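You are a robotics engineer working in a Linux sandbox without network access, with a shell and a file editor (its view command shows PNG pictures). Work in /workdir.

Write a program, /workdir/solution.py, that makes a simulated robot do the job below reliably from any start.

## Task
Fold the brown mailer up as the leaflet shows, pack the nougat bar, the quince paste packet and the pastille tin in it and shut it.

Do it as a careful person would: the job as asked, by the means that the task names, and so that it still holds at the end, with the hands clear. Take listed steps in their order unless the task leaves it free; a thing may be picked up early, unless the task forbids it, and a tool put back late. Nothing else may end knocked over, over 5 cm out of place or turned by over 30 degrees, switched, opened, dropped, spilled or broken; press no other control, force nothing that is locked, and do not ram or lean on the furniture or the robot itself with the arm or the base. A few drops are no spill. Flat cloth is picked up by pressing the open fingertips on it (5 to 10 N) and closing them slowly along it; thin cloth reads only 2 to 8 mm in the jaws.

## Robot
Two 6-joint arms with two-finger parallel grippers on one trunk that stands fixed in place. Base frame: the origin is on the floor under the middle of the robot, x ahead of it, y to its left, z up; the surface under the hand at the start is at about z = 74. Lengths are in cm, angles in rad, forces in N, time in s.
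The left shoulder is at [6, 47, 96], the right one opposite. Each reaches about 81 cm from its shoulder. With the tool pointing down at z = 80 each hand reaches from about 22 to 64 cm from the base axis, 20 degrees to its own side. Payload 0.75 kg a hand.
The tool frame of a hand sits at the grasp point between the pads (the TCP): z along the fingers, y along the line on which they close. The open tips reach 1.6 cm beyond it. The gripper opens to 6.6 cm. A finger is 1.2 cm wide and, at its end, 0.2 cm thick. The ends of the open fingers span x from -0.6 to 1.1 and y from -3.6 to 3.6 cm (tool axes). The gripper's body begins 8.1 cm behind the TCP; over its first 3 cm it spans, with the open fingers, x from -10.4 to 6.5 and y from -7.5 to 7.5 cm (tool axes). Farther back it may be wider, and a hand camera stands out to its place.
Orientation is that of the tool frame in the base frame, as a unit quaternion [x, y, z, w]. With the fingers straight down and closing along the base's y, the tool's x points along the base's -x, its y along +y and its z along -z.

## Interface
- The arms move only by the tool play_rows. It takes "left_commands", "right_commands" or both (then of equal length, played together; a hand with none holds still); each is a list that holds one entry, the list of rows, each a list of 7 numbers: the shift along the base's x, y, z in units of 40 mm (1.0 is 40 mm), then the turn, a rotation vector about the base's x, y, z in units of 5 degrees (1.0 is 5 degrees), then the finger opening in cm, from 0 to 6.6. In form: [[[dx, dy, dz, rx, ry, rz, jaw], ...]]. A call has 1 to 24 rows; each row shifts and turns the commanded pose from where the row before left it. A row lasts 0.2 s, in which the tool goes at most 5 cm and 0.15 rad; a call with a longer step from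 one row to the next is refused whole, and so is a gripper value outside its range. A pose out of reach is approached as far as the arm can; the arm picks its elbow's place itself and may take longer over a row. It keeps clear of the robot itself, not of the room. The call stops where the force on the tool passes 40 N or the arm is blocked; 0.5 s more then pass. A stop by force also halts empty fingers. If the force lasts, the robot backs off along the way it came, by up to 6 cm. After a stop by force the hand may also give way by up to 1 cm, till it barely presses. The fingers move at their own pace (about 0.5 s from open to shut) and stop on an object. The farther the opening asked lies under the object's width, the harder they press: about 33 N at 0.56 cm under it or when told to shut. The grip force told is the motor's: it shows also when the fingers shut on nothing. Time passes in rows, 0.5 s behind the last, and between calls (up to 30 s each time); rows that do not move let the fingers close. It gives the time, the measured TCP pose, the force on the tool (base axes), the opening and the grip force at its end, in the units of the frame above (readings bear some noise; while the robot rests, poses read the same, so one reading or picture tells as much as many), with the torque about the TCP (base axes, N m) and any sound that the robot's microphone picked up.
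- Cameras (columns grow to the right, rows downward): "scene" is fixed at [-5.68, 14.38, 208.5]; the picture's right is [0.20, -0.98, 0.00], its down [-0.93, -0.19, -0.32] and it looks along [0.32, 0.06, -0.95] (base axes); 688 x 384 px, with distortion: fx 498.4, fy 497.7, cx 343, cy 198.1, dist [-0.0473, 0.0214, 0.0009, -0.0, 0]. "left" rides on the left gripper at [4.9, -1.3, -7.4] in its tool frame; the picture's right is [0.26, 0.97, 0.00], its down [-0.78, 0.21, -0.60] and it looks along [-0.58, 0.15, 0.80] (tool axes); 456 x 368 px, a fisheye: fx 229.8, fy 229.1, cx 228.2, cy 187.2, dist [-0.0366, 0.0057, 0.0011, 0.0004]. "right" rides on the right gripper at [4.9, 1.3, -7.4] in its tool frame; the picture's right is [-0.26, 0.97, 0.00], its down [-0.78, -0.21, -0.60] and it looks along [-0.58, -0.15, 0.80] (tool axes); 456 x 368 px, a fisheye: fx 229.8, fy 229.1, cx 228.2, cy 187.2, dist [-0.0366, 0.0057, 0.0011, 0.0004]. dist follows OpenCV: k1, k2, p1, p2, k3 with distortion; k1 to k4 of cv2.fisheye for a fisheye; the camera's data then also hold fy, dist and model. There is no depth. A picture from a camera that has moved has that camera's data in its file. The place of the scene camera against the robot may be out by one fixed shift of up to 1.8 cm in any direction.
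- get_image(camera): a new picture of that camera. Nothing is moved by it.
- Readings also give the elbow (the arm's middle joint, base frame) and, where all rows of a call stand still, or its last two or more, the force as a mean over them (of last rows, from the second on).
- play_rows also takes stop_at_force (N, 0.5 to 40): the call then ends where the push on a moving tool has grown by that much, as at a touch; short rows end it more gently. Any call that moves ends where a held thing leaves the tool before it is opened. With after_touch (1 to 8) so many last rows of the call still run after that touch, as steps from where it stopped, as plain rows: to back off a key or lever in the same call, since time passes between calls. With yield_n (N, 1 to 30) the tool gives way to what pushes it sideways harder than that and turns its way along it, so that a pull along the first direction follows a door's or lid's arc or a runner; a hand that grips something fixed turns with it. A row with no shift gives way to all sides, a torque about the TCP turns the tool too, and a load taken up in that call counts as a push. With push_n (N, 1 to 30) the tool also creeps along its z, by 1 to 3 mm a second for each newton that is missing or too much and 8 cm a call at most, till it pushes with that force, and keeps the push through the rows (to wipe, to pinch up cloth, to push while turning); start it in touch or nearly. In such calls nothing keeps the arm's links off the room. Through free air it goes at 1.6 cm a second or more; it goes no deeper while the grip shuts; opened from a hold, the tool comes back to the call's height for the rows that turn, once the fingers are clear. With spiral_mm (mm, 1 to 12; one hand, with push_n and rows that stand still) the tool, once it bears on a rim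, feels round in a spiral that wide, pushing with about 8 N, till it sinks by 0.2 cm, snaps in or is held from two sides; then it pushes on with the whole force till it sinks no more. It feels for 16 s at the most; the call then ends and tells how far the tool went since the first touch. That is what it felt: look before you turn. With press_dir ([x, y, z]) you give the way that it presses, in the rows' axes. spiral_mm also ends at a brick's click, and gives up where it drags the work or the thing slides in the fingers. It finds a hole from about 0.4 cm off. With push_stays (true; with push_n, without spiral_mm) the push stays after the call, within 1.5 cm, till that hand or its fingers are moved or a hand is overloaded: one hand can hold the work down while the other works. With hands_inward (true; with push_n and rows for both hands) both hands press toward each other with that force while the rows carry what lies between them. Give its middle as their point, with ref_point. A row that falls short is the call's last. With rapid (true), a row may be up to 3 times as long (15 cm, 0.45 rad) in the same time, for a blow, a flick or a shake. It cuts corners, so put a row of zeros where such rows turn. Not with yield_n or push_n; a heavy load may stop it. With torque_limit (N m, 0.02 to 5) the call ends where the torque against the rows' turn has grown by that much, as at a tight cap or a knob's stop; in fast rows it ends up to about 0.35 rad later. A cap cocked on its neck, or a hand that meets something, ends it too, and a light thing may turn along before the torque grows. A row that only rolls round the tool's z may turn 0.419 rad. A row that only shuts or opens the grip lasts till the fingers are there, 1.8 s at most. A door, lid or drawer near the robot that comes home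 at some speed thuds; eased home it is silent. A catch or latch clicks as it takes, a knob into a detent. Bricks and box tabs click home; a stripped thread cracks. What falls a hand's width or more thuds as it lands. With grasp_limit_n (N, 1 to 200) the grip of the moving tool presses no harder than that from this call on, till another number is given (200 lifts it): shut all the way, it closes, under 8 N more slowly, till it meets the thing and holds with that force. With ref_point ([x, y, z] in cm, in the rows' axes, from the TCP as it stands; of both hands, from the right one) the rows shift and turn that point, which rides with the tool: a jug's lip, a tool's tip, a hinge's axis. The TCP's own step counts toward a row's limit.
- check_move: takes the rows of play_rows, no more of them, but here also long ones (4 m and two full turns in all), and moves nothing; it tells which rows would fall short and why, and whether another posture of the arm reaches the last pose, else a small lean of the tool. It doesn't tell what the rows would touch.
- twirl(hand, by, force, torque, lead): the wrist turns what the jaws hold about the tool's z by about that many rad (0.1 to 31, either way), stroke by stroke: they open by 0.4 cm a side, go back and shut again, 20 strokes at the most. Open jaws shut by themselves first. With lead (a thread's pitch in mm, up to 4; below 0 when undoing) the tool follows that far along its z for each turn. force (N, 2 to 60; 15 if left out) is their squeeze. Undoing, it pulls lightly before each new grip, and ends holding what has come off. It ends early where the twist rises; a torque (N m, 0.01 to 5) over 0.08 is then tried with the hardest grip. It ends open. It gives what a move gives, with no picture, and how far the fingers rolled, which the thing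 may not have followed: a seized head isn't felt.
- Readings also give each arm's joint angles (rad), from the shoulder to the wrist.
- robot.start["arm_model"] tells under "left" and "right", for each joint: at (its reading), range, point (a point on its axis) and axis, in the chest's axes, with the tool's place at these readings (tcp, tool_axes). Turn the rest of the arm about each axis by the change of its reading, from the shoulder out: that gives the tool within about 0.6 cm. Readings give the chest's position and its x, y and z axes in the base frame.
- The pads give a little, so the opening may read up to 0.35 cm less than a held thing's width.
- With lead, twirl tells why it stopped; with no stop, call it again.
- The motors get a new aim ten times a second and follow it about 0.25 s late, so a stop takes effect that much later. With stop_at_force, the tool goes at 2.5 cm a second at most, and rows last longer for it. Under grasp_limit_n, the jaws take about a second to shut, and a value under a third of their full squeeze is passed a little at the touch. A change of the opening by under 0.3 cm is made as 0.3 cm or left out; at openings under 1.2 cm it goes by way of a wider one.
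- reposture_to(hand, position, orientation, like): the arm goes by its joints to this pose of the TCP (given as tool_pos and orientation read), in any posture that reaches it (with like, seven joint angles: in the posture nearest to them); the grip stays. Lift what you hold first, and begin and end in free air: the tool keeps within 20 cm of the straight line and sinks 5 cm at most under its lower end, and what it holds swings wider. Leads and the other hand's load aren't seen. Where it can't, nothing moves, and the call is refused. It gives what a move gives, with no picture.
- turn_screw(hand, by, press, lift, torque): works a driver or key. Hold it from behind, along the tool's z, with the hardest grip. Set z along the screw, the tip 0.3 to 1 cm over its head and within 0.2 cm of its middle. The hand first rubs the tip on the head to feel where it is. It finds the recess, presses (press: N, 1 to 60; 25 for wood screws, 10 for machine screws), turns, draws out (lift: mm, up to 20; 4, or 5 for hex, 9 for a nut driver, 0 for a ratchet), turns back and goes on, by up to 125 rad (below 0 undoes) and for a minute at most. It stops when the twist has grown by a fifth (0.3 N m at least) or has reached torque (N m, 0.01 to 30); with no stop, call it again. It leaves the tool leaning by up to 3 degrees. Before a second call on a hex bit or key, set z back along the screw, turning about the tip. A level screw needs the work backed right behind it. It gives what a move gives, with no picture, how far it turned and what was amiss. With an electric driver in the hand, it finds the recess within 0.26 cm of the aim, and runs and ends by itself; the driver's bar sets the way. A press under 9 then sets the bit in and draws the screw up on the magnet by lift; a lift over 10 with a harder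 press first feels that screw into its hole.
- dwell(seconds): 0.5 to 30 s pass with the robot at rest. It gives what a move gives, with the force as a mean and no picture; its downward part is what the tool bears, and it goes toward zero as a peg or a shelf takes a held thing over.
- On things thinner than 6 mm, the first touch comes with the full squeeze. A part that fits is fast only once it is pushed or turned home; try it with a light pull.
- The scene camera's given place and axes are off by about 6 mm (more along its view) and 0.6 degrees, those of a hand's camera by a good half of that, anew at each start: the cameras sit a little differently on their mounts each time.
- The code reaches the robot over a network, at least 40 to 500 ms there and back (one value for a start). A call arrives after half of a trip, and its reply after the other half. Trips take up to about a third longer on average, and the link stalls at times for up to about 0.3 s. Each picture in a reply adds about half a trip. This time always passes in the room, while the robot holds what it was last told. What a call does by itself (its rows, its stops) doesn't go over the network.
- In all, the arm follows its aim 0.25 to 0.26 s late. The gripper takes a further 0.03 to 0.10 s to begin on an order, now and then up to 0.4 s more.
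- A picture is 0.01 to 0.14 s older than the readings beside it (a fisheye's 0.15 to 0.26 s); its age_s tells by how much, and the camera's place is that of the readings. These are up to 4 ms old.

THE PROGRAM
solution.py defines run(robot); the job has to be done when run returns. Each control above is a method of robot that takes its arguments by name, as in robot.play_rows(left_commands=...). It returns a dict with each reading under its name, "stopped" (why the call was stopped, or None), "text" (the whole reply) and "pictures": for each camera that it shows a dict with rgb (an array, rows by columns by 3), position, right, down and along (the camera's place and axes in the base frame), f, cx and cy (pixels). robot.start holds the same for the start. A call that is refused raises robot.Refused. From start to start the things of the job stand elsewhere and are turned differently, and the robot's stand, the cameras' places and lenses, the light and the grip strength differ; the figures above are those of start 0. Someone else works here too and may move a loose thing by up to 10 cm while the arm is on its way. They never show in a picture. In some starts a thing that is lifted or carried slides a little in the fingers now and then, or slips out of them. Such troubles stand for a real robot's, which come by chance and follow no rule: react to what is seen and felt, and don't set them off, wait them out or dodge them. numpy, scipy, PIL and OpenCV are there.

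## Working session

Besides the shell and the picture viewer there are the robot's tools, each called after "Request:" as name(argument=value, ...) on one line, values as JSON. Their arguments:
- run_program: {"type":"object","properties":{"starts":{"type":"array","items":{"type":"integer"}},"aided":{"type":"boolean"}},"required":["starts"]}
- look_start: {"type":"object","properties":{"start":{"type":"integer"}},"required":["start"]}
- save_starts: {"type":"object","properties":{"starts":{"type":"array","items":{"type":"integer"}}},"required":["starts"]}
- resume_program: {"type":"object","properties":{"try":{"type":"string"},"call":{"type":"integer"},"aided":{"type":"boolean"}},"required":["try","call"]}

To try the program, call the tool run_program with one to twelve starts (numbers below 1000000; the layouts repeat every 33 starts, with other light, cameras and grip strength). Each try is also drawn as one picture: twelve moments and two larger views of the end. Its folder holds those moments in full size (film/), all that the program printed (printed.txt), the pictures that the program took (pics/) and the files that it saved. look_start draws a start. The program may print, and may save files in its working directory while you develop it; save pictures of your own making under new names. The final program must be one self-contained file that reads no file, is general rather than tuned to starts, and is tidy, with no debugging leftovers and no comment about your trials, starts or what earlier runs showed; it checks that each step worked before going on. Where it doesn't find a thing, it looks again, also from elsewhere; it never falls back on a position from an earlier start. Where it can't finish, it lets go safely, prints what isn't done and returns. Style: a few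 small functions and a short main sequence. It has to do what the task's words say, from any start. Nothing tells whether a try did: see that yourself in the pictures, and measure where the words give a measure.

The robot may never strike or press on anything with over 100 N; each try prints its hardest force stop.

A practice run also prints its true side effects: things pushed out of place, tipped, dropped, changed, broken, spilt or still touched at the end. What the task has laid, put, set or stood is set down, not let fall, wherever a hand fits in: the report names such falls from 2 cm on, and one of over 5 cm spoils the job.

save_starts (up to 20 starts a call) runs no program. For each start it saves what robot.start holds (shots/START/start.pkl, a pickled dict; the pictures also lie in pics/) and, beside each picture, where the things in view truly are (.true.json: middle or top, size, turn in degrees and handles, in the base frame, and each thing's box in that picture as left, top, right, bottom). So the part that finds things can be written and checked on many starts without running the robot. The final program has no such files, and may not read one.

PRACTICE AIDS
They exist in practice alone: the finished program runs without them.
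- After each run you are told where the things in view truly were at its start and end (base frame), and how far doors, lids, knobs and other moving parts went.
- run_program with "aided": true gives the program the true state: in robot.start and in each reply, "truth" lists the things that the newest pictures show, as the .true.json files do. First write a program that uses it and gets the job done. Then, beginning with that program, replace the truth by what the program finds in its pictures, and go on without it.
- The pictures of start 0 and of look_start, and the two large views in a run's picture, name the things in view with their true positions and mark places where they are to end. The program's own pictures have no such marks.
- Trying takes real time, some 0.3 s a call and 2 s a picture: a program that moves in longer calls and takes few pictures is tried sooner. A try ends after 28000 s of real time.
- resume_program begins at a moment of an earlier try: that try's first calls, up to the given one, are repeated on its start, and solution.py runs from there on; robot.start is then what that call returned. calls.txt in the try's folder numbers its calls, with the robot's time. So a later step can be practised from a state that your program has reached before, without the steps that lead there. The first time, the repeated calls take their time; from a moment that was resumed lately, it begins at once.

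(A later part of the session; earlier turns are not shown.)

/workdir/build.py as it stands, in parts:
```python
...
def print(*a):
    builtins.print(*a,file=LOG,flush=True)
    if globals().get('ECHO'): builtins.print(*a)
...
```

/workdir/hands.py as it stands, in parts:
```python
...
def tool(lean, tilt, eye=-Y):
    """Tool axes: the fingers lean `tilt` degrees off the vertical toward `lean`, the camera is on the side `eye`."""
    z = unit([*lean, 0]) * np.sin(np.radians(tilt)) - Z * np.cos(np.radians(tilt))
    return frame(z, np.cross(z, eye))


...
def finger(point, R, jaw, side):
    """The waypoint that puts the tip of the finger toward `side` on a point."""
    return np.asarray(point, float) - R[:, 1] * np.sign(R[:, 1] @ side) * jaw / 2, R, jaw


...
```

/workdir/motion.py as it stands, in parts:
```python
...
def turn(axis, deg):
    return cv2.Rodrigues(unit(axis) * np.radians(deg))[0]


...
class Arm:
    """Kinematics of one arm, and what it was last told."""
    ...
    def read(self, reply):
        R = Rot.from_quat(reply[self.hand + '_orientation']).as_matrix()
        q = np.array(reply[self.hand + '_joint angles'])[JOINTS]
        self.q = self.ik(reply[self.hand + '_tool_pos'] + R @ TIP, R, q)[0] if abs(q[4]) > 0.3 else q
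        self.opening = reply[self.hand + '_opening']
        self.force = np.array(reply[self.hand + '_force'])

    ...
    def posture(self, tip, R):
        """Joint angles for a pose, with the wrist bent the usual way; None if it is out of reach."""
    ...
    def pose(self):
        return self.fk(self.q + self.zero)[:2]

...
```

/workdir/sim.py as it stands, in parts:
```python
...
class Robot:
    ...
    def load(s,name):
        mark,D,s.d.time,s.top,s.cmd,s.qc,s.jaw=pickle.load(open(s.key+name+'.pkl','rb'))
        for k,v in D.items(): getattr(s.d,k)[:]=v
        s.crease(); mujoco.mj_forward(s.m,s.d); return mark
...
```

Request:
run_program(starts=[26,59,92,6,39], aided=true)

```text
start 26: the program ran to its end; ended at 197 s after 180 calls; force stops 0; side effects: none; picture: runs/027_start26/film.png
truly, at the start (base frame, cm): brown mailer middle [35.4, 8.8, 74.1], turned -106.0 degrees; nougat bar middle [24.3, 36.8, 74.8], turned -24.0 degrees; brown mailer inside top [35.8, 8.7, 74.3], turned -106.0 degrees; quince paste packet middle [24.2, -23.4, 74.8], turned -14.0 degrees; pastille tin middle [45.0, 44.9, 74.8], turned -174.0 degrees; brown mailer right outer wall middle [31.8, -3.3, 74.1], turned to -0.0 degrees (shut 90.0, open 0.0); brown mailer right back ear middle [40.6, -4.7, 74.1], turned to 0.0 degrees (shut 90.0, open 0.0); brown mailer right wall top middle [30.8, -6.7, 74.1], turned to 0.0 degrees (shut 90.0, open 0.0); brown mailer right inner wall middle [29.8, -10.1, 74.1], turned to 0.0 degrees (shut 90.0, open 0.0); brown mailer left inner wall middle [41.0, 27.7, 74.1], turned to 0.0 degrees (shut 90.0, open 0.0); brown mailer right front ear middle [23.7, 0.2, 74.1], turned to -0.0 degrees (shut 90.0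, open 0.0); brown mailer back wall middle [43.9, 6.3, 74.1], turned to -0.0 degrees (shut 90.0, open 0.0); brown mailer right lid wing middle [49.3, -6.4, 74.1], turned to 0.0 degrees (shut 90.0, open 0.0); brown mailer left wall top middle [40.0, 24.3, 74.1], turned to 0.0 degrees (shut 90.0, open 0.0); brown mailer left front ear middle [30.2, 22.3, 74.1], turned to -0.0 degrees (shut 90.0, open 0.0); brown mailer left outer wall middle [38.9, 20.9, 74.1], turned to -0.0 degrees (shut 90.0, open 0.0)
truly, at the end (base frame, cm): brown mailer middle [38.7, 0.9, 74.2], turned -92.0 degrees; nougat bar middle [24.3, 36.8, 74.8], turned -24.0 degrees; brown mailer inside top [39.1, 0.9, 74.3], turned -92.0 degrees; quince paste packet middle [24.2, -23.4, 74.8], turned -14.0 degrees; pastille tin middle [45.0, 44.9, 74.8], turned -174.0 degrees; brown mailer right front ear middle [29.6, -10.3, 74.2], turned to 0.0 degrees (shut 90.0, open 0.0); brown mailer front wall middle [29.9, 1.2, 74.2], turned to 0.0 degrees (shut 90.0, open 0.0); brown mailer left inner wall middle [39.4, 20.6, 74.2], turned to -0.0 degrees (shut 90.0, open 0.0); brown mailer left wall top middle [39.3, 17.1, 74.2], turned to 0.2 degrees (shut 90.0, open 0.0); brown mailer right outer wall middle [38.3, -11.7, 74.2], turned to 0.0 degrees (shut 90.0, open 0.0); brown mailer left outer wall middle [39.2, 13.5, 74.2], turned to 0.0 degrees (shut 90.0, open 0.0); brown mailer right wall top middle [38.2, -15.3, 74.2], turned to 0.1 degrees (shut 90.0, open 0.0); brown mailer left front ear middle [30.4, 12.7, 74.2], turned to 0.0 degrees (shut 90.0, open 0.0); brown mailer left back ear middle [47.9, 12.1, 74.2], turned to 0.0 degrees (shut 90.0, open 0.0); brown mailer right inner wall middle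 [38.1, -18.7, 75.0], turned to 15.7 degrees (shut 90.0, open 0.0); brown mailer right back ear middle [47.1, -10.9, 74.2], turned to 0.1 degrees (shut 90.0, open 0.0)
truly, parts that move: brown mailer right outer wall turns from 90 (shut) to 0 (open) degrees: -0 at the start, -0 to -0 on the way, 0 at the end; brown mailer right back ear turns from 90 (shut) to 0 (open) degrees: 0 at the start, 0 to 0.1 on the way, 0.1 at the end; brown mailer right wall top turns from 90 (shut) to 0 (open) degrees: 0 at the start, -0.3 to 0.4 on the way, 0.1 at the end; brown mailer right inner wall turns from 90 (shut) to 0 (open) degrees: 0 at the start, 0 to 40.2 on the way, 15.7 at the end; brown mailer left inner wall turns from 90 (shut) to 0 (open) degrees: 0 at the start, 0 to 0 on the way, -0 at the end; brown mailer right front ear turns from 90 (shut) to 0 (open) degrees: -0 at the start, -0 to -0 on the way, 0 at the end; brown mailer back wall turns from 90 (shut) to 0 (open) degrees: -0 at the start, -0 to -0 on the way, -0 at the end; brown mailer right lid wing turns from 90 (shut) to 0 (open) degrees: 0 at the start, 0 to 37.5 on the way, 13.6 at the end

start 59: the program ran to its end; ended at 201 s after 187 calls; force stops 0; side effects: none; picture: runs/027_start59/film.png
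truly, at the start (base frame, cm): brown mailer middle [35.4, 8.8, 74.1], turned -106.0 degrees; nougat bar middle [24.3, 36.8, 74.8], turned -24.0 degrees; brown mailer inside top [35.8, 8.7, 74.3], turned -106.0 degrees; quince paste packet middle [24.2, -23.4, 74.8], turned -14.0 degrees; pastille tin middle [45.0, 44.9, 74.8], turned -174.0 degrees; brown mailer right outer wall middle [31.8, -3.3, 74.1], turned to -0.0 degrees (shut 90.0, open 0.0); brown mailer right front ear middle [23.7, 0.2, 74.1], turned to -0.0 degrees (shut 90.0, open 0.0); brown mailer right wall top middle [30.8, -6.7, 74.1], turned to 0.0 degrees (shut 90.0, open 0.0); brown mailer right inner wall middle [29.8, -10.1, 74.1], turned to 0.0 degrees (shut 90.0, open 0.0); brown mailer right back ear middle [40.6, -4.7, 74.1], turned to 0.0 degrees (shut 90.0, open 0.0); brown mailer front wall middle [26.9, 11.3, 74.1], turned to 0.0 degrees (shut 90.0, open 0.0); brown mailer back wall middle [43.9, 6.3, 74.1], turned to -0.0 degrees (shut 90.0, open 0.0); brown mailer left front ear middle [30.2, 22.3, 74.1], turned to -0.0 degrees (shut 90.0, open 0.0); brown mailer left inner wall middle [41.0, 27.7, 74.1], turned to 0.0 degrees (shut 90.0, open 0.0); brown mailer left wall top middle [40.0, 24.3, 74.1], turned to 0.0 degrees (shut 90.0, open 0.0); brown mailer right lid wing middle [49.3, -6.4, 74.1], turned to 0.0 degrees (shut 90.0, open 0.0)
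truly, at the end (base frame, cm): brown mailer middle [38.4, 0.6, 74.2], turned -92.0 degrees; nougat bar middle [24.3, 36.8, 74.8], turned -24.0 degrees; brown mailer inside top [38.8, 0.6, 74.3], turned -92.0 degrees; quince paste packet middle [24.1, -23.8, 74.8], turned -15.0 degrees; pastille tin middle [45.0, 44.9, 74.8], turned -174.0 degrees; brown mailer right front ear middle [29.2, -10.5, 74.2], turned to 0.1 degrees (shut 90.0, open 0.0); brown mailer front wall middle [29.5, 1.0, 74.2], turned to 0.1 degrees (shut 90.0, open 0.0); brown mailer left wall top middle [39.0, 16.8, 74.2], turned to 0.2 degrees (shut 90.0, open 0.0); brown mailer right outer wall middle [37.9, -12.0, 74.2], turned to 0.0 degrees (shut 90.0, open 0.0); brown mailer left inner wall middle [39.2, 20.3, 74.2], turned to -0.0 degrees (shut 90.0, open 0.0); brown mailer left outer wall middle [38.9, 13.2, 74.2], turned to 0.0 degrees (shut 90.0, open 0.0); brown mailer right wall top middle [37.8, -15.5, 74.2], turned to 0.1 degrees (shut 90.0, open 0.0); brown mailer left front ear middle [30.1, 12.5, 74.2], turned to 0.1 degrees (shut 90.0, open 0.0); brown mailer right inner wall middle [37.6, -19.0, 74.9], turned to 14.3 degrees (shut 90.0, open 0.0); brown mailer left back ear middle [47.6, 11.8, 74.2], turned to 0.0 degrees (shut 90.0, open 0.0); brown mailer right back ear middle [46.7, -11.2, 74.2], turned to 0.1 degrees (shut 90.0, open 0.0)
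truly, parts that move: brown mailer right outer wall turns from 90 (shut) to 0 (open) degrees: -0 at the start, -0 to -0 on the way, 0 at the end; brown mailer right front ear turns from 90 (shut) to 0 (open) degrees: -0 at the start, -0 to 0.1 on the way, 0.1 at the end; brown mailer right wall top turns from 90 (shut) to 0 (open) degrees: 0 at the start, -0.3 to 0.4 on the way, 0.1 at the end; brown mailer right inner wall turns from 90 (shut) to 0 (open) degrees: 0 at the start, 0 to 39.1 on the way, 14.3 at the end; brown mailer right back ear turns from 90 (shut) to 0 (open) degrees: 0 at the start, 0 to 0.1 on the way, 0.1 at the end; brown mailer front wall turns from 90 (shut) to 0 (open) degrees: 0 at the start, 0 to 12.9 on the way, 0.1 at the end; brown mailer back wall turns from 90 (shut) to 0 (open) degrees: -0 at the start, -0 to -0 on the way, -0 at the end; brown mailer left front ear turns from 90 (shut) to 0 (open) degrees: -0 at the start, -0 to 0.1 on the way, 0.1 at the end

start 92: the program ran to its end; ended at 200 s after 180 calls; force stops 0; side effects: none; picture: runs/027_start92/film.png
truly, at the start (base frame, cm): brown mailer middle [35.4, 8.8, 74.1], turned -106.0 degrees; nougat bar middle [24.3, 36.8, 74.8], turned -24.0 degrees; brown mailer inside top [35.8, 8.7, 74.3], turned -106.0 degrees; quince paste packet middle [24.2, -23.4, 74.8], turned -14.0 degrees; pastille tin middle [45.0, 44.9, 74.8], turned -174.0 degrees; brown mailer right outer wall middle [31.8, -3.3, 74.1], turned to -0.0 degrees (shut 90.0, open 0.0); brown mailer right wall top middle [30.8, -6.7, 74.1], turned to 0.0 degrees (shut 90.0, open 0.0); brown mailer right front ear middle [23.7, 0.2, 74.1], turned to -0.0 degrees (shut 90.0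, open 0.0); brown mailer right inner wall middle [29.8, -10.1, 74.1], turned to 0.0 degrees (shut 90.0, open 0.0); brown mailer left inner wall middle [41.0, 27.7, 74.1], turned to 0.0 degrees (shut 90.0, open 0.0); brown mailer right back ear middle [40.6, -4.7, 74.1], turned to 0.0 degrees (shut 90.0, open 0.0); brown mailer left wall top middle [40.0, 24.3, 74.1], turned to 0.0 degrees (shut 90.0, open 0.0); brown mailer left front ear middle [30.2, 22.3, 74.1], turned to -0.0 degrees (shut 90.0, open 0.0); brown mailer front wall middle [26.9, 11.3, 74.1], turned to 0.0 degrees (shut 90.0, open 0.0); brown mailer left outer wall middle [38.9, 20.9, 74.1], turned to -0.0 degrees (shut 90.0, open 0.0); brown mailer back wall middle [43.9, 6.3, 74.1], turned to -0.0 degrees (shut 90.0, open 0.0)
truly, at the end (base frame, cm): brown mailer middle [38.5, 0.7, 74.2], turned -91.0 degrees; nougat bar middle [24.3, 36.8, 74.8], turned -24.0 degrees; brown mailer inside top [38.9, 0.7, 74.3], turned -91.0 degrees; quince paste packet middle [24.2, -23.4, 74.8], turned -14.0 degrees; pastille tin middle [45.0, 44.9, 74.8], turned -174.0 degrees; brown mailer right front ear middle [29.5, -10.6, 74.2], turned to 0.2 degrees (shut 90.0, open 0.0); brown mailer front wall middle [29.7, 0.9, 74.2], turned to 0.0 degrees (shut 90.0, open 0.0); brown mailer left wall top middle [38.9, 16.9, 74.2], turned to 0.2 degrees (shut 90.0, open 0.0); brown mailer left inner wall middle [39.0, 20.4, 74.2], turned to 0.0 degrees (shut 90.0, open 0.0); brown mailer right outer wall middle [38.2, -11.9, 74.2], turned to 0.1 degrees (shut 90.0, open 0.0); brown mailer left outer wall middle [38.8, 13.3, 74.2], turned to 0.1 degrees (shut 90.0, open 0.0); brown mailer right wall top middle [38.2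, -15.5, 74.2], turned to 0.1 degrees (shut 90.0, open 0.0); brown mailer left front ear middle [30.0, 12.4, 74.2], turned to 0.1 degrees (shut 90.0, open 0.0); brown mailer left back ear middle [47.5, 12.0, 74.2], turned to 0.0 degrees (shut 90.0, open 0.0); brown mailer right inner wall middle [38.1, -18.9, 75.0], turned to 14.9 degrees (shut 90.0, open 0.0); brown mailer right back ear middle [47.0, -11.0, 74.2], turned to 0.2 degrees (shut 90.0, open 0.0)
truly, parts that move: brown mailer right outer wall turns from 90 (shut) to 0 (open) degrees: -0 at the start, -0.1 to 0.1 on the way, 0.1 at the end; brown mailer right wall top turns from 90 (shut) to 0 (open) degrees: 0 at the start, -0.4 to 1.8 on the way, 0.1 at the end; brown mailer right front ear turns from 90 (shut) to 0 (open) degrees: -0 at the start, -0 to 0.2 on the way, 0.2 at the end; brown mailer right inner wall turns from 90 (shut) to 0 (open) degrees: 0 at the start, 0 to 39 on the way, 14.9 at the end; brown mailer left inner wall turns from 90 (shut) to 0 (open) degrees: 0 at the start, 0 to 0 on the way, 0 at the end; brown mailer right back ear turns from 90 (shut) to 0 (open) degrees: 0 at the start, 0 to 0.2 on the way, 0.2 at the end; brown mailer left wall top turns from 90 (shut) to 0 (open) degrees: 0 at the start, 0 to 0.2 on the way, 0.2 at the end; brown mailer left front ear turns from 90 (shut) to 0 (open) degrees: -0 at the start, -0 to 0.1 on the way, 0.1 at the end

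start 6: the program ran to its end; ended at 223 s after 186 calls; force stops 0; side effects: none; picture: runs/027_start6/film.png
truly, at the start (base frame, cm): brown mailer middle [34.0, 12.4, 74.1], turned -94.0 degrees; nougat bar middle [26.1, 46.5, 74.8], turned 12.0 degrees; brown mailer inside top [34.4, 12.4, 74.3], turned -94.0 degrees; quince paste packet middle [24.4, -17.4, 74.8], turned -137.0 degrees; pastille tin middle [40.6, 44.3, 74.8], turned 46.0 degrees; brown mailer right outer wall middle [33.2, -0.1, 74.1], turned to -0.0 degrees (shut 90.0, open 0.0); brown mailer right front ear middle [24.5, 1.5, 74.1], turned to -0.0 degrees (shut 90.0, open 0.0); brown mailer right wall top middle [33.0, -3.7, 74.1], turned to 0.0 degrees (shut 90.0, open 0.0); brown mailer right inner wall middle [32.7, -7.2, 74.1], turned to 0.0 degrees (shut 90.0, open 0.0); brown mailer front wall middle [25.1, 13.0, 74.1], turned to 0.0 degrees (shut 90.0, open 0.0); brown mailer right back ear middle [42.0, 0.4, 74.1], turned to 0.0 degrees (shut 90.0, open 0.0); brown mailer back wall middle [42.9, 11.9, 74.1], turned to -0.0 degrees (shut 90.0, open 0.0); brown mailer left inner wall middle [35.3, 32.1, 74.1], turned to 0.0 degrees (shut 90.0, open 0.0); brown mailer right lid wing middle [51.0, 0.7, 74.1], turned to 0.0 degrees (shut 90.0, open 0.0); brown mailer left front ear middle [26.0, 24.5, 74.1], turned to -0.0 degrees (shut 90.0, open 0.0); brown mailer left outer wall middle [34.8, 25.0, 74.1], turned to -0.0 degrees (shut 90.0, open 0.0)
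truly, at the end (base frame, cm): brown mailer middle [38.5, 0.6, 74.2], turned -91.0 degrees; nougat bar middle [26.1, 46.5, 74.8], turned 12.0 degrees; brown mailer inside top [38.9, 0.6, 74.3], turned -91.0 degrees; quince paste packet middle [19.7, -22.6, 74.8], turned -153.0 degrees; pastille tin middle [40.6, 44.3, 74.8], turned 46.0 degrees; brown mailer right front ear middle [29.5, -10.7, 74.2], turned to 0.1 degrees (shut 90.0, open 0.0); brown mailer front wall middle [29.6, 0.8, 74.2], turned to 0.0 degrees (shut 90.0, open 0.0); brown mailer right outer wall middle [38.2, -12.0, 74.2], turned to 0.0 degrees (shut 90.0, open 0.0); brown mailer left wall top middle [38.8, 16.8, 74.2], turned to 0.4 degrees (shut 90.0, open 0.0); brown mailer left inner wall middle [38.8, 20.3, 74.2], turned to 0.1 degrees (shut 90.0, open 0.0); brown mailer left outer wall middle [38.7, 13.2, 74.2], turned to 0.0 degrees (shut 90.0, open 0.0); brown mailer right wall top middle [38.2, -15.5, 74.2], turned to 0.1 degrees (shut 90.0, open 0.0); brown mailer right inner wall middle [38.1, -19.0, 75.0], turned to 15.1 degrees (shut 90.0, open 0.0); brown mailer left front ear middle [29.9, 12.3, 74.2], turned to 0.1 degrees (shut 90.0, open 0.0); brown mailer left back ear middle [47.4, 12.0, 74.2], turned to 0.0 degrees (shut 90.0, open 0.0); brown mailer right back ear middle [47.0, -11.0, 74.2], turned to 0.1 degrees (shut 90.0, open 0.0)
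truly, parts that move: brown mailer right outer wall turns from 90 (shut) to 0 (open) degrees: -0 at the start, -0 to -0 on the way, 0 at the end; brown mailer right front ear turns from 90 (shut) to 0 (open) degrees: -0 at the start, -0 to 0.1 on the way, 0.1 at the end; brown mailer right wall top turns from 90 (shut) to 0 (open) degrees: 0 at the start, -0.4 to 0.3 on the way, 0.1 at the end; brown mailer right inner wall turns from 90 (shut) to 0 (open) degrees: 0 at the start, 0 to 39.4 on the way, 15.1 at the end; brown mailer front wall turns from 90 (shut) to 0 (open) degrees: 0 at the start, 0 to 6.7 on the way, 0 at the end; brown mailer right back ear turns from 90 (shut) to 0 (open) degrees: 0 at the start, 0 to 0.1 on the way, 0.1 at the end; brown mailer back wall turns from 90 (shut) to 0 (open) degrees: -0 at the start, -0 to -0 on the way, -0 at the end; brown mailer left inner wall turns from 90 (shut) to 0 (open) degrees: 0 at the start, 0 to 0.1 on the way, 0.1 at the end

start 39: the program ran to its end; ended at 239 s after 193 calls; force stops 0; side effects: none; picture: runs/027_start39/film.png
truly, at the start (base frame, cm): brown mailer middle [34.0, 12.4, 74.1], turned -94.0 degrees; nougat bar middle [26.1, 46.5, 74.8], turned 12.0 degrees; brown mailer inside top [34.4, 12.4, 74.3], turned -94.0 degrees; quince paste packet middle [24.4, -17.4, 74.8], turned -137.0 degrees; pastille tin middle [40.6, 44.3, 74.8], turned 46.0 degrees; brown mailer right front ear middle [24.5, 1.5, 74.1], turned to -0.0 degrees (shut 90.0, open 0.0); brown mailer right outer wall middle [33.2, -0.1, 74.1], turned to -0.0 degrees (shut 90.0, open 0.0); brown mailer right wall top middle [33.0, -3.7, 74.1], turned to 0.0 degrees (shut 90.0, open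 0.0); brown mailer front wall middle [25.1, 13.0, 74.1], turned to 0.0 degrees (shut 90.0, open 0.0); brown mailer right inner wall middle [32.7, -7.2, 74.1], turned to 0.0 degrees (shut 90.0, open 0.0); brown mailer right back ear middle [42.0, 0.4, 74.1], turned to 0.0 degrees (shut 90.0, open 0.0); brown mailer back wall middle [42.9, 11.9, 74.1], turned to -0.0 degrees (shut 90.0, open 0.0); brown mailer left inner wall middle [35.3, 32.1, 74.1], turned to 0.0 degrees (shut 90.0, open 0.0); brown mailer left wall top middle [35.0, 28.6, 74.1], turned to 0.0 degrees (shut 90.0, open 0.0); brown mailer left front ear middle [26.0, 24.5, 74.1], turned to -0.0 degrees (shut 90.0, open 0.0); brown mailer left outer wall middle [34.8, 25.0, 74.1], turned to -0.0 degrees (shut 90.0, open 0.0)
truly, at the end (base frame, cm): brown mailer middle [37.4, -0.6, 74.2], turned -95.0 degrees; nougat bar middle [26.1, 46.5, 74.8], turned 12.0 degrees; brown mailer inside top [37.8, -0.6, 74.3], turned -95.0 degrees; quince paste packet middle [19.6, -21.1, 74.8], turned -153.0 degrees; pastille tin middle [40.6, 44.3, 74.8], turned 46.0 degrees; brown mailer right front ear middle [27.7, -11.2, 74.2], turned to -0.1 degrees (shut 90.0, open 0.0); brown mailer front wall middle [28.6, 0.2, 74.2], turned to 0.8 degrees (shut 90.0, open 0.0); brown mailer right outer wall middle [36.3, -13.1, 74.2], turned to 0.0 degrees (shut 90.0, open 0.0); brown mailer left inner wall middle [39.2, 19.1, 74.2], turned to 0.1 degrees (shut 90.0, open 0.0); brown mailer left wall top middle [38.9, 15.6, 74.2], turned to 0.3 degrees (shut 90.0, open 0.0); brown mailer left outer wall middle [38.6, 12.0, 74.2], turned to -0.0 degrees (shut 90.0, open 0.0); brown mailer right wall top middle [36.0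, -16.7, 74.2], turned to -0.7 degrees (shut 90.0, open 0.0); brown mailer right inner wall middle [35.7, -20.1, 74.9], turned to 14.2 degrees (shut 90.0, open 0.0); brown mailer left front ear middle [29.7, 11.7, 74.2], turned to 0.0 degrees (shut 90.0, open 0.0); brown mailer left back ear middle [47.2, 10.1, 74.2], turned to 1.0 degrees (shut 90.0, open 0.0); brown mailer right back ear middle [45.1, -12.8, 74.2], turned to 0.1 degrees (shut 90.0, open 0.0)
truly, parts that move: brown mailer right front ear turns from 90 (shut) to 0 (open) degrees: -0 at the start, -0.1 to -0 on the way, -0.1 at the end; brown mailer right outer wall turns from 90 (shut) to 0 (open) degrees: -0 at the start, -0 to 0.1 on the way, 0 at the end; brown mailer right wall top turns from 90 (shut) to 0 (open) degrees: 0 at the start, -0.7 to 0.8 on the way, -0.7 at the end; brown mailer front wall turns from 90 (shut) to 0 (open) degrees: 0 at the start, 0 to 6.5 on the way, 0.8 at the end; brown mailer right inner wall turns from 90 (shut) to 0 (open) degrees: 0 at the start, 0 to 39.4 on the way, 14.2 at the end; brown mailer right back ear turns from 90 (shut) to 0 (open) degrees: 0 at the start, 0 to 0.1 on the way, 0.1 at the end; brown mailer back wall turns from 90 (shut) to 0 (open) degrees: -0 at the start, -0 to -0 on the way, -0 at the end; brown mailer left inner wall turns from 90 (shut) to 0 (open) degrees: 0 at the start, 0 to 0.1 on the way, 0.1 at the end
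```

```bash
cd /workdir; grep -v "look\|^==\|^calib\|^ *[-0-9]\|^drag" runs/027_start26/log.txt | cut -c1-130; for s in 59 92 6 39; do echo "--- $s"; grep "^bridge\|top \|FAIL\|TEXT\|shut" runs/027_start$s/log.txt | sed 's/ along [-0-9.]*//; s/ F \[[^]]*\]//; s/ \[[^]]*\] .*//; s/bridge right//' | tr -d '\n' | sed 's/ \(wing\|inner\) /\n\1 /g; s/bridge front/\nfront/g' | cut -c1-200; echo; done
```

```text
bridge right wing 30 7 4 12
  touch jaw 6.6 out 0.27 along 0.15 z 0.04 tilt -5.1 F [17. -9. 12.] ANG 0.0 [32.4, 2.0] -98
  shut jaw 6.17 out 0.13 along 0.13 z 0.01 tilt -1.9 F [11. -4. 19.] ANG 0.0 [32.5, 2.0] -98
  a-2 jaw 6.02 out -0.01 along 0.11 z 0.09 tilt -1.3 F [11. -4. 15.] ANG 0.5 [32.5, 2.0] -98
  a-1 jaw 6.03 out -0.01 along 0.11 z 0.13 tilt -1.0 F [11. -4. 16.] ANG 0.9 [32.5, 2.0] -98
  a0 jaw 6.03 out -0.02 along 0.11 z 0.22 tilt -0.1 F [ 9. -5. 15.] ANG 1.9 [32.5, 2.0] -98
  a1.5 jaw 6.02 out -0.01 along 0.08 z 0.36 tilt 1.4 F [12. -5. 17.] ANG 3.6 [32.5, 2.0] -98
  a3 jaw 6.02 out -0.01 along 0.10 z 0.51 tilt 2.9 F [10. -1. 16.] ANG 5.2 [32.5, 2.0] -98
  a6 jaw 6.01 out -0.09 along 0.08 z 0.83 tilt 5.8 F [ 9. -3. 15.] ANG 8.5 [32.5, 2.0] -98
  top jaw 6.01 out -0.11 along 0.07 z 0.92 tilt 6.7 F [10. -2. 14.] ANG 9.4 [32.5, 2.0] -98
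  back jaw 6.03 out 0.00 along 0.07 z 0.24 tilt -0.2 F [-10.   9.   6.] ANG 1.9 [32.5, 2.0] -98
  off jaw 6.6 out 1.10 along -0.09 z 7.21 tilt -7.2 F [-12.   7.  -5.] ANG 1.3 [32.5, 2.1] -98
bridge right wing 30 7 3 10
  touch jaw 6.6 out 0.11 along 0.14 z 0.07 tilt -5.2 F [15. -8. 10.] ANG 1.3 [32.5, 2.1] -98
  shut jaw 6.07 out -0.02 along 0.15 z 0.03 tilt -2.1 F [ 9. -2. 11.] ANG 1.3 [32.5, 2.0] -98
  top jaw 5.74 out -0.18 along 0.06 z 0.96 tilt 7.1 F [13. -6. 13.] ANG 10.7 [32.5, 2.0] -98
  back jaw 5.51 out -0.18 along 0.13 z 0.26 tilt 0.3 F [-6.  6.  7.] ANG 3.5 [32.5, 2.1] -97
  off jaw 6.58 out 1.42 along -0.13 z 7.48 tilt -7.3 F [-11.   7.  -4.] ANG 1.0 [32.4, 2.3] -97
bridge right wing 30 7 6 14
  touch jaw 6.6 out -0.16 along 0.32 z 0.07 tilt -5.5 F [13. -7.  9.] ANG 0.9 [32.4, 2.3] -97
  shut jaw 5.95 out -0.26 along 0.31 z 0.02 tilt -2.2 F [ 2.  2. 15.] ANG 0.6 [32.4, 2.3] -97
  top jaw 5.76 out -0.41 along 0.24 z 0.91 tilt 6.5 F [ 7. -2. 14.] ANG 9.6 [32.4, 2.4] -97
  back jaw 5.71 out -0.25 along 0.11 z 0.22 tilt -0.2 F [-11.   9.   5.] ANG 2.5 [32.4, 2.5] -97
  off jaw 6.6 out 1.45 along 0.10 z 7.47 tilt -7.4 F [-11.   7.  -4.] ANG 1.2 [32.4, 2.6] -97
bridge right wing 15 7 8 14
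  touch jaw 6.6 out 0.60 along 0.00 z 0.03 tilt -4.6 F [ 19. -12.  14.] ANG 1.2 [32.4, 2.6] -97
  shut jaw 6.0 out 0.22 along -0.04 z 0.01 tilt -2.1 F [13. -6. 20.] ANG 1.2 [32.4, 2.6] -97
  top jaw 5.69 out -0.11 along -0.03 z 0.97 tilt 7.0 F [11. -4. 18.] ANG 11.0 [32.4, 2.6] -97
  back jaw 5.71 out -0.04 along -0.06 z 0.30 tilt 0.4 F [-11.  11.  11.] ANG 3.8 [32.4, 2.6] -97
  off jaw 6.54 out 1.50 along -0.45 z 7.14 tilt -6.6 F [-12.  10.  -4.] ANG 0.9 [32.4, 2.8] -96
bridge right wing 36 33 4 13
  touch jaw 6.6 out 0.37 along 0.05 z 0.05 tilt -4.6 F [ 15. -11.  14.] ANG 0.9 [32.4, 2.8] -96
  shut jaw 6.31 out 0.24 along 0.05 z -0.01 tilt -1.8 F [10. -4. 19.] ANG 0.9 [32.5, 2.7] -97
  top jaw 5.82 out -1.34 along 0.07 z 3.39 tilt 32.1 F [12. -4. 18.] ANG 37.4 [32.5, 2.7] -97
  off jaw 6.6 out 1.13 along -0.08 z 7.12 tilt -6.6 F [-11.   6.  -5.] ANG 13.7 [32.5, 2.7] -97
bridge right inner 0 12 5 12
  touch jaw 6.6 out 0.14 along -0.01 z 0.07 tilt -5.1 F [19. -6. 15.] ANG -0.0 [32.5, 2.7] -97
  shut jaw 6.2 out -0.11 along -0.04 z 0.07 tilt -2.4 F [13. -4. 18.] ANG 0.2 [32.5, 2.7] -97
  a-2 jaw 6.2 out -0.10 along -0.03 z 0.13 tilt -1.8 F [11. -2. 16.] ANG 0.7 [32.5, 2.7] -97
  a-1 jaw 6.2 out -0.10 along 0.01 z 0.24 tilt -0.7 F [12. -3. 18.] ANG 2.0 [32.5, 2.7] -97
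  a0 jaw 6.19 out -0.13 along 0.03 z 0.32 tilt 0.0 F [14. -5. 19.] ANG 2.7 [32.4, 2.7] -97
  a1.5 jaw 6.19 out -0.14 along 0.01 z 0.49 tilt 1.6 F [13. -5. 18.] ANG 4.3 [32.4, 2.7] -97
  a3 jaw 6.19 out -0.14 along 0.01 z 0.68 tilt 3.1 F [14. -4. 18.] ANG 5.7 [32.4, 2.7] -97
  a6 jaw 6.18 out -0.18 along 0.03 z 1.02 tilt 6.1 F [14. -3. 19.] ANG 8.6 [32.4, 2.7] -97
  top jaw 6.16 out -0.38 along 0.10 z 1.67 tilt 12.2 F [14. -5. 19.] ANG 14.5 [32.4, 2.8] -96
  back jaw 6.19 out -0.15 along 0.05 z 0.37 tilt 0.2 F [-5.  5.  7.] ANG 2.8 [32.4, 2.8] -96
  off jaw 6.59 out 1.19 along -0.06 z 7.82 tilt -7.9 F [-8.  6. -3.] ANG 1.1 [32.5, 3.0] -97
bridge right inner 15 12 7 12
  touch jaw 6.6 out 0.48 along 0.17 z 0.06 tilt -4.6 F [ 23. -10.  20.] ANG 1.1 [32.5, 3.0] -97
  shut jaw 6.07 out -0.11 along 0.16 z 0.07 tilt -2.1 F [14. -4. 20.] ANG 0.3 [32.5, 3.1] -97
  top jaw 5.98 out -0.42 along 0.15 z 1.60 tilt 11.9 F [13. -3. 17.] ANG 13.7 [32.5, 3.1] -97
  back jaw 6.0 out -0.16 along 0.16 z 0.33 tilt 0.2 F [-4.  4.  5.] ANG 2.6 [32.5, 3.1] -97
  off jaw 6.58 out 1.33 along 0.03 z 7.87 tilt -7.8 F [-10.   3.  -3.] ANG 0.9 [32.7, 3.5] -97
bridge right inner 15 38 4 11
  touch jaw 6.6 out 0.28 along 0.19 z 0.06 tilt -4.2 F [21. -8. 20.] ANG 0.9 [32.7, 3.5] -97
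  shut jaw 6.13 out -0.19 along 0.19 z 0.05 tilt -2.1 F [16. -4. 20.] ANG 0.5 [32.7, 3.6] -97
  top jaw 6.01 out -1.91 along 0.35 z 4.15 tilt 38.0 F [15. -4. 20.] ANG 40.2 [32.8, 3.7] -97
  off jaw 6.6 out 1.13 along 0.11 z 7.91 tilt -7.3 F [-9.  3. -4.] ANG 15.7 [32.8, 3.8] -97
bridge front 30 12 5 12
  touch jaw 6.6 out 0.09 along 0.23 z 0.05 tilt -5.6 F [ 10. -11.  11.] ANG 0.0 [38.6, 1.1] -93
  shut jaw 6.16 out -0.33 along 0.23 z 0.01 tilt -2.5 F [ 4. -6. 13.] ANG 0.0 [38.9, 1.1] -93
  a-2 jaw 6.14 out -0.39 along 0.10 z 0.05 tilt -2.4 F [ 2. -6. 12.] ANG 0.0 [38.9, 1.1] -92
  a-1 jaw 6.14 out -0.44 along 0.12 z 0.19 tilt -1.5 F [ 5. -8. 12.] ANG 0.9 [38.9, 1.1] -92
  a0 jaw 6.14 out -0.40 along 0.08 z 0.28 tilt -0.4 F [ 5. -6. 14.] ANG 1.9 [38.9, 1.1] -92
  a1.5 jaw 6.13 out -0.40 along 0.02 z 0.41 tilt 0.8 F [ 1. -4. 10.] ANG 3.0 [38.9, 1.1] -92
  a3 jaw 6.1 out -0.41 along -0.04 z 0.55 tilt 2.2 F [ 2. -5.  9.] ANG 4.2 [38.9, 1.1] -92
  a6 jaw 6.03 out -0.47 along -0.04 z 0.89 tilt 5.3 F [ 5. -6. 13.] ANG 7.1 [38.9, 1.1] -92
  top jaw 5.18 out -1.30 along 0.01 z 1.31 tilt 11.2 F [ 3. -3. 11.] ANG 0.0 [38.8, 1.0] -92
  back jaw 5.2 out -1.07 along -0.14 z 0.29 tilt -0.3 F [-8.  7.  1.] ANG -0.0 [38.8, 0.9] -92
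  off jaw 6.6 out 0.90 along 0.59 z 7.77 tilt -7.7 F [-9.  6. -5.] ANG -0.0 [38.6, 0.9] -92
bridge front 30 38 5 11
  touch jaw 6.6 out 0.15 along 0.21 z 0.09 tilt -5.7 F [ 7. -7.  7.] ANG -0.0 [38.6, 0.9] -92
  shut jaw 6.1 out 0.01 along 0.25 z 0.09 tilt -2.6 F [ 4. -7. 13.] ANG 0.0 [38.7, 0.9] -92
  top jaw 5.17 out -1.91 along 0.23 z 3.51 tilt 37.1 F [ 4. -6. 12.] ANG 0.0 [38.7, 0.9] -92
  off jaw 6.58 out 1.11 along 0.32 z 7.83 tilt -8.0 F [-9.  5. -4.] ANG 0.0 [38.7, 0.9] -92
time 196.0
--- 59

wing 30 7 4 12  shut jaw 6.22 out 0.07 z 0.08 tilt -2.2 ANG 0.0  top jaw 5.89 out -0.17 z 1.01 tilt 6.7 ANG 9.1
wing 30 7 3 10  shut jaw 6.17 out -0.03 z 0.08 tilt -2.2 ANG 1.2  top jaw 6.15 out -0.17 z 1.04 tilt 6.7 ANG 10.9
wing 30 7 6 14  shut jaw 6.05 out 0.06 z 0.10 tilt -2.1 ANG 1.1  top jaw 5.73 out -0.16 z 1.02 tilt 7.2 ANG 10.8
wing 15 7 8 14  shut jaw 5.99 out -0.03 z 0.08 tilt -2.3 ANG 1.0  top jaw 5.91 out -0.17 z 1.09 tilt 7.1 ANG 11.5
wing 36 33 6 13  shut jaw 6.2 out -0.03 z 0.09 tilt -2.1 ANG 0.8  top jaw 5.31 out -1.36 z 3.21 tilt 32.6 ANG 35.7
inner 0 12 5 12  shut jaw 6.16 out -0.13 z 0.09 tilt -2.8 ANG 0.2  top jaw 6.1 out -0.34 z 1.69 tilt 12.0 ANG 14.6
inner 15 12 7 12  shut jaw 6.36 out 0.07 z 0.07 tilt -2.4 ANG 1.0  top jaw 6.17 out -0.28 z 1.60 tilt 11.6 ANG 14.5
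inner 15 38 6 11  shut jaw 6.08 out -0.22 z 0.09 tilt -2.3 ANG 0.2  top jaw 6.01 out -1.82 z 4.05 tilt 37.0 ANG 39.0
front 30 12 5 12  shut jaw 6.38 out -0.05 z 0.13 tilt -2.4 ANG 0.0  top jaw 6.33 out -0.24 z 1.66 tilt 11.2 ANG 12.9
front 30 38 8 11  shut jaw 6.1 out 0.07 z 0.15 tilt -2.5 ANG 0.0  top jaw 5.31 out -1.99 z 3.65 tilt 37.1 ANG 0.0

--- 92

wing 30 7 4 12  shut jaw 6.29 out -0.07 z 0.05 tilt -2.1 ANG 0.0  top jaw 5.98 out -0.18 z 0.96 tilt 6.7 ANG 9.7
wing 30 7 3 10  shut jaw 6.12 out 0.00 z 0.06 tilt -2.0 ANG 1.3  top jaw 5.81 out -0.17 z 1.00 tilt 7.1 ANG 11.1
wing 30 7 6 14  shut jaw 6.01 out 0.01 z 0.04 tilt -2.2 ANG 0.0  top jaw 5.73 out -0.12 z 0.95 tilt 6.8 ANG 9.6
wing 15 7 8 14  shut jaw 6.06 out 0.15 z 0.05 tilt -2.4 ANG 1.2  top jaw 5.86 out -0.09 z 1.02 tilt 7.1 ANG 11.4
wing 36 33 6 13  shut jaw 6.09 out 0.04 z 0.03 tilt -2.2 ANG 0.8  top jaw 5.36 out -1.36 z 3.22 tilt 32.8 ANG 36.0
inner 0 12 5 12  shut jaw 6.1 out -0.13 z 0.09 tilt -2.4 ANG 0.2  top jaw 6.0 out -0.44 z 1.65 tilt 12.1 ANG 14.4
inner 15 12 7 12  shut jaw 6.1 out -0.12 z 0.07 tilt -2.4 ANG 0.4  top jaw 6.0 out -0.44 z 1.59 tilt 11.9 ANG 14.0
inner 15 38 6 11  shut jaw 6.42 out -0.08 z 0.06 tilt -2.4 ANG 0.1  top jaw 6.1 out -1.77 z 4.13 tilt 37.5 ANG 38.9
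front 30 12 5 12  shut jaw 6.18 out -0.01 z 0.10 tilt -2.7 ANG 0.0  top jaw 5.22 out -1.05 z 1.37 tilt 11.3 ANG 0.0
front 30 38 8 11  shut jaw 6.06 out 0.24 z 0.09 tilt -2.7 ANG 0.0  top jaw 5.08 out -1.94 z 3.41 tilt 37.2 ANG 0.0

--- 6

wing 30 7 4 12  shut jaw 6.35 out -0.07 z 0.10 tilt -2.3 ANG 0.1  top jaw 6.34 out -0.15 z 1.03 tilt 6.2 ANG 10.0
wing 30 7 3 10  shut jaw 6.05 out 0.08 z 0.11 tilt -2.5 ANG 1.2  top jaw 5.46 out -0.16 z 1.00 tilt 6.6 ANG 10.6
wing 30 7 6 14  shut jaw 6.03 out 0.13 z 0.08 tilt -2.6 ANG 0.8  top jaw 5.82 out -0.16 z 1.02 tilt 6.5 ANG 10.5
wing 15 7 8 14  shut jaw 5.98 out -0.03 z 0.11 tilt -2.3 ANG 1.0  top jaw 5.89 out -0.16 z 1.10 tilt 6.9 ANG 11.1
wing 36 33 4 13  shut jaw 6.11 out 0.24 z 0.09 tilt -2.5 ANG 1.0  top jaw 5.31 out -1.24 z 3.24 tilt 32.6 ANG 35.6
inner 0 12 5 12  shut jaw 6.1 out -0.07 z 0.10 tilt -2.6 ANG 0.3  top jaw 5.76 out -0.59 z 1.66 tilt 11.7 ANG 14.1
inner 15 12 7 12  shut jaw 5.9 out -0.09 z 0.12 tilt -2.5 ANG 0.3  top jaw 5.86 out -0.39 z 1.64 tilt 11.8 ANG 14.3
inner 15 38 4 11  shut jaw 6.1 out -0.12 z 0.12 tilt -2.4 ANG 0.2  top jaw 6.0 out -1.72 z 4.05 tilt 37.2 ANG 39.3
front 30 12 5 12  shut jaw 6.1 out -0.60 z 0.19 tilt -2.4 ANG 0.0  top jaw 5.3 out -1.16 z 1.45 tilt 11.4 ANG 0.0
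front 30 38 5 11  shut jaw 6.22 out 0.62 z 0.15 tilt -2.2 ANG 0.0  top jaw 5.25 out -1.71 z 3.58 tilt 37.3 ANG 0.0

--- 39

wing 30 7 4 12  shut jaw 6.2 out -0.03 z 0.10 tilt -2.3 ANG 0.0  top jaw 6.14 out -0.17 z 1.04 tilt 6.6 ANG 10.0
wing 30 7 3 10  shut jaw 6.11 out -0.07 z 0.09 tilt -2.4 ANG 1.0  top jaw 6.08 out -0.17 z 0.99 tilt 6.3 ANG 10.4
wing 30 7 6 14  shut jaw 6.2 out 0.14 z 0.08 tilt -2.3 ANG 1.1  top jaw 6.04 out -0.05 z 1.01 tilt 6.5 ANG 10.7
wing 15 7 8 14  shut jaw 6.08 out 0.06 z 0.08 tilt -2.4 ANG 1.0  top jaw 5.98 out -0.08 z 1.06 tilt 7.0 ANG 11.3
wing 36 33 6 13  shut jaw 6.23 out 0.09 z 0.07 tilt -2.3 ANG 0.9  top jaw 5.49 out -1.20 z 3.37 tilt 33.4 ANG 38.0
inner 0 12 5 12  shut jaw 6.08 out -0.08 z 0.08 tilt -2.3 ANG 0.1  top jaw 6.08 out -0.29 z 1.66 tilt 12.1 ANG 14.1
inner 15 12 7 12  shut jaw 5.98 out -0.01 z 0.10 tilt -2.3 ANG 0.2  top jaw 5.83 out -0.41 z 1.65 tilt 12.1 ANG 14.4
inner 15 38 6 11  shut jaw 6.11 out -0.09 z 0.11 tilt -2.1 ANG 0.4  top jaw 6.01 out -1.72 z 4.09 tilt 37.7 ANG 39.3
front 30 12 5 12  shut jaw 6.11 out -0.35 z 0.07 tilt -2.5 ANG 0.0  top jaw 5.42 out -1.17 z 1.39 tilt 11.0 ANG 0.0
front 30 38 8 11  shut jaw 6.17 out 0.25 z 0.09 tilt -2.1 ANG 0.0  top jaw 4.99 out -2.23 z 3.38 tilt 37.5 ANG 0.1
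```

```bash
cd /workdir
cat > tmp/reach.py <<'E'
import pickle,numpy as np
G={}
for f in('motion.py','vision.py','hands.py'): exec(open(f).read(),G)
globals().update(G)
st=pickle.load(open('shots/6/start.pkl','rb')); a=Arm(st,'right')
def ok(pose,lean,al):
    B=turn(Z,pose[2]); R0=tool((0,1),lean,-Y); p,R,_=finger(np.array([7.3,18.3,.6]),turn(-Y,al)@R0,6.3,-X)
    q=a.posture(np.array([pose[0],pose[1],74])+B@p,B@R); return None if q is None else q[2]
for pose in((37,0,-90),(36.5,-1,-95),(36.5,-2,-98),(34,-1,-97),(31.5,0,-97)):
    print(pose,[[None if (r:=ok(pose,l,al)) is None else round(r,2) for al in(-8,33,40)] for l in(36,42,48)])
print(a.range.round(2))
E
python tmp/reach.py
```

```text
(37, 0, -90) [[np.float64(1.37), None, None], [np.float64(1.43), None, None], [np.float64(1.47), np.float64(0.92), None]]
(36.5, -1, -95) [[np.float64(1.49), np.float64(0.76), None], [np.float64(1.54), np.float64(0.91), None], [np.float64(1.57), np.float64(1.04), np.float64(0.9)]]
(36.5, -2, -98) [[np.float64(1.56), np.float64(0.87), None], [np.float64(1.61), np.float64(1.0), np.float64(0.85)], [np.float64(1.63), np.float64(1.11), np.float64(0.99)]]
(34, -1, -97) [[np.float64(1.61), np.float64(0.93), None], [np.float64(1.65), np.float64(1.05), np.float64(0.91)], [np.float64(1.67), np.float64(1.16), np.float64(1.04)]]
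(31.5, 0, -97) [[np.float64(1.66), np.float64(0.99), np.float64(0.82)], [np.float64(1.69), np.float64(1.1), np.float64(0.96)], [np.float64(1.71), np.float64(1.19), np.float64(1.07)]]
[[-3.05  3.05]
 [-1.82  1.22]
 [ 0.03  3.11]
 [-3.05  3.05]
 [-1.83  2.2 ]
 [-3.05  3.05]]
```

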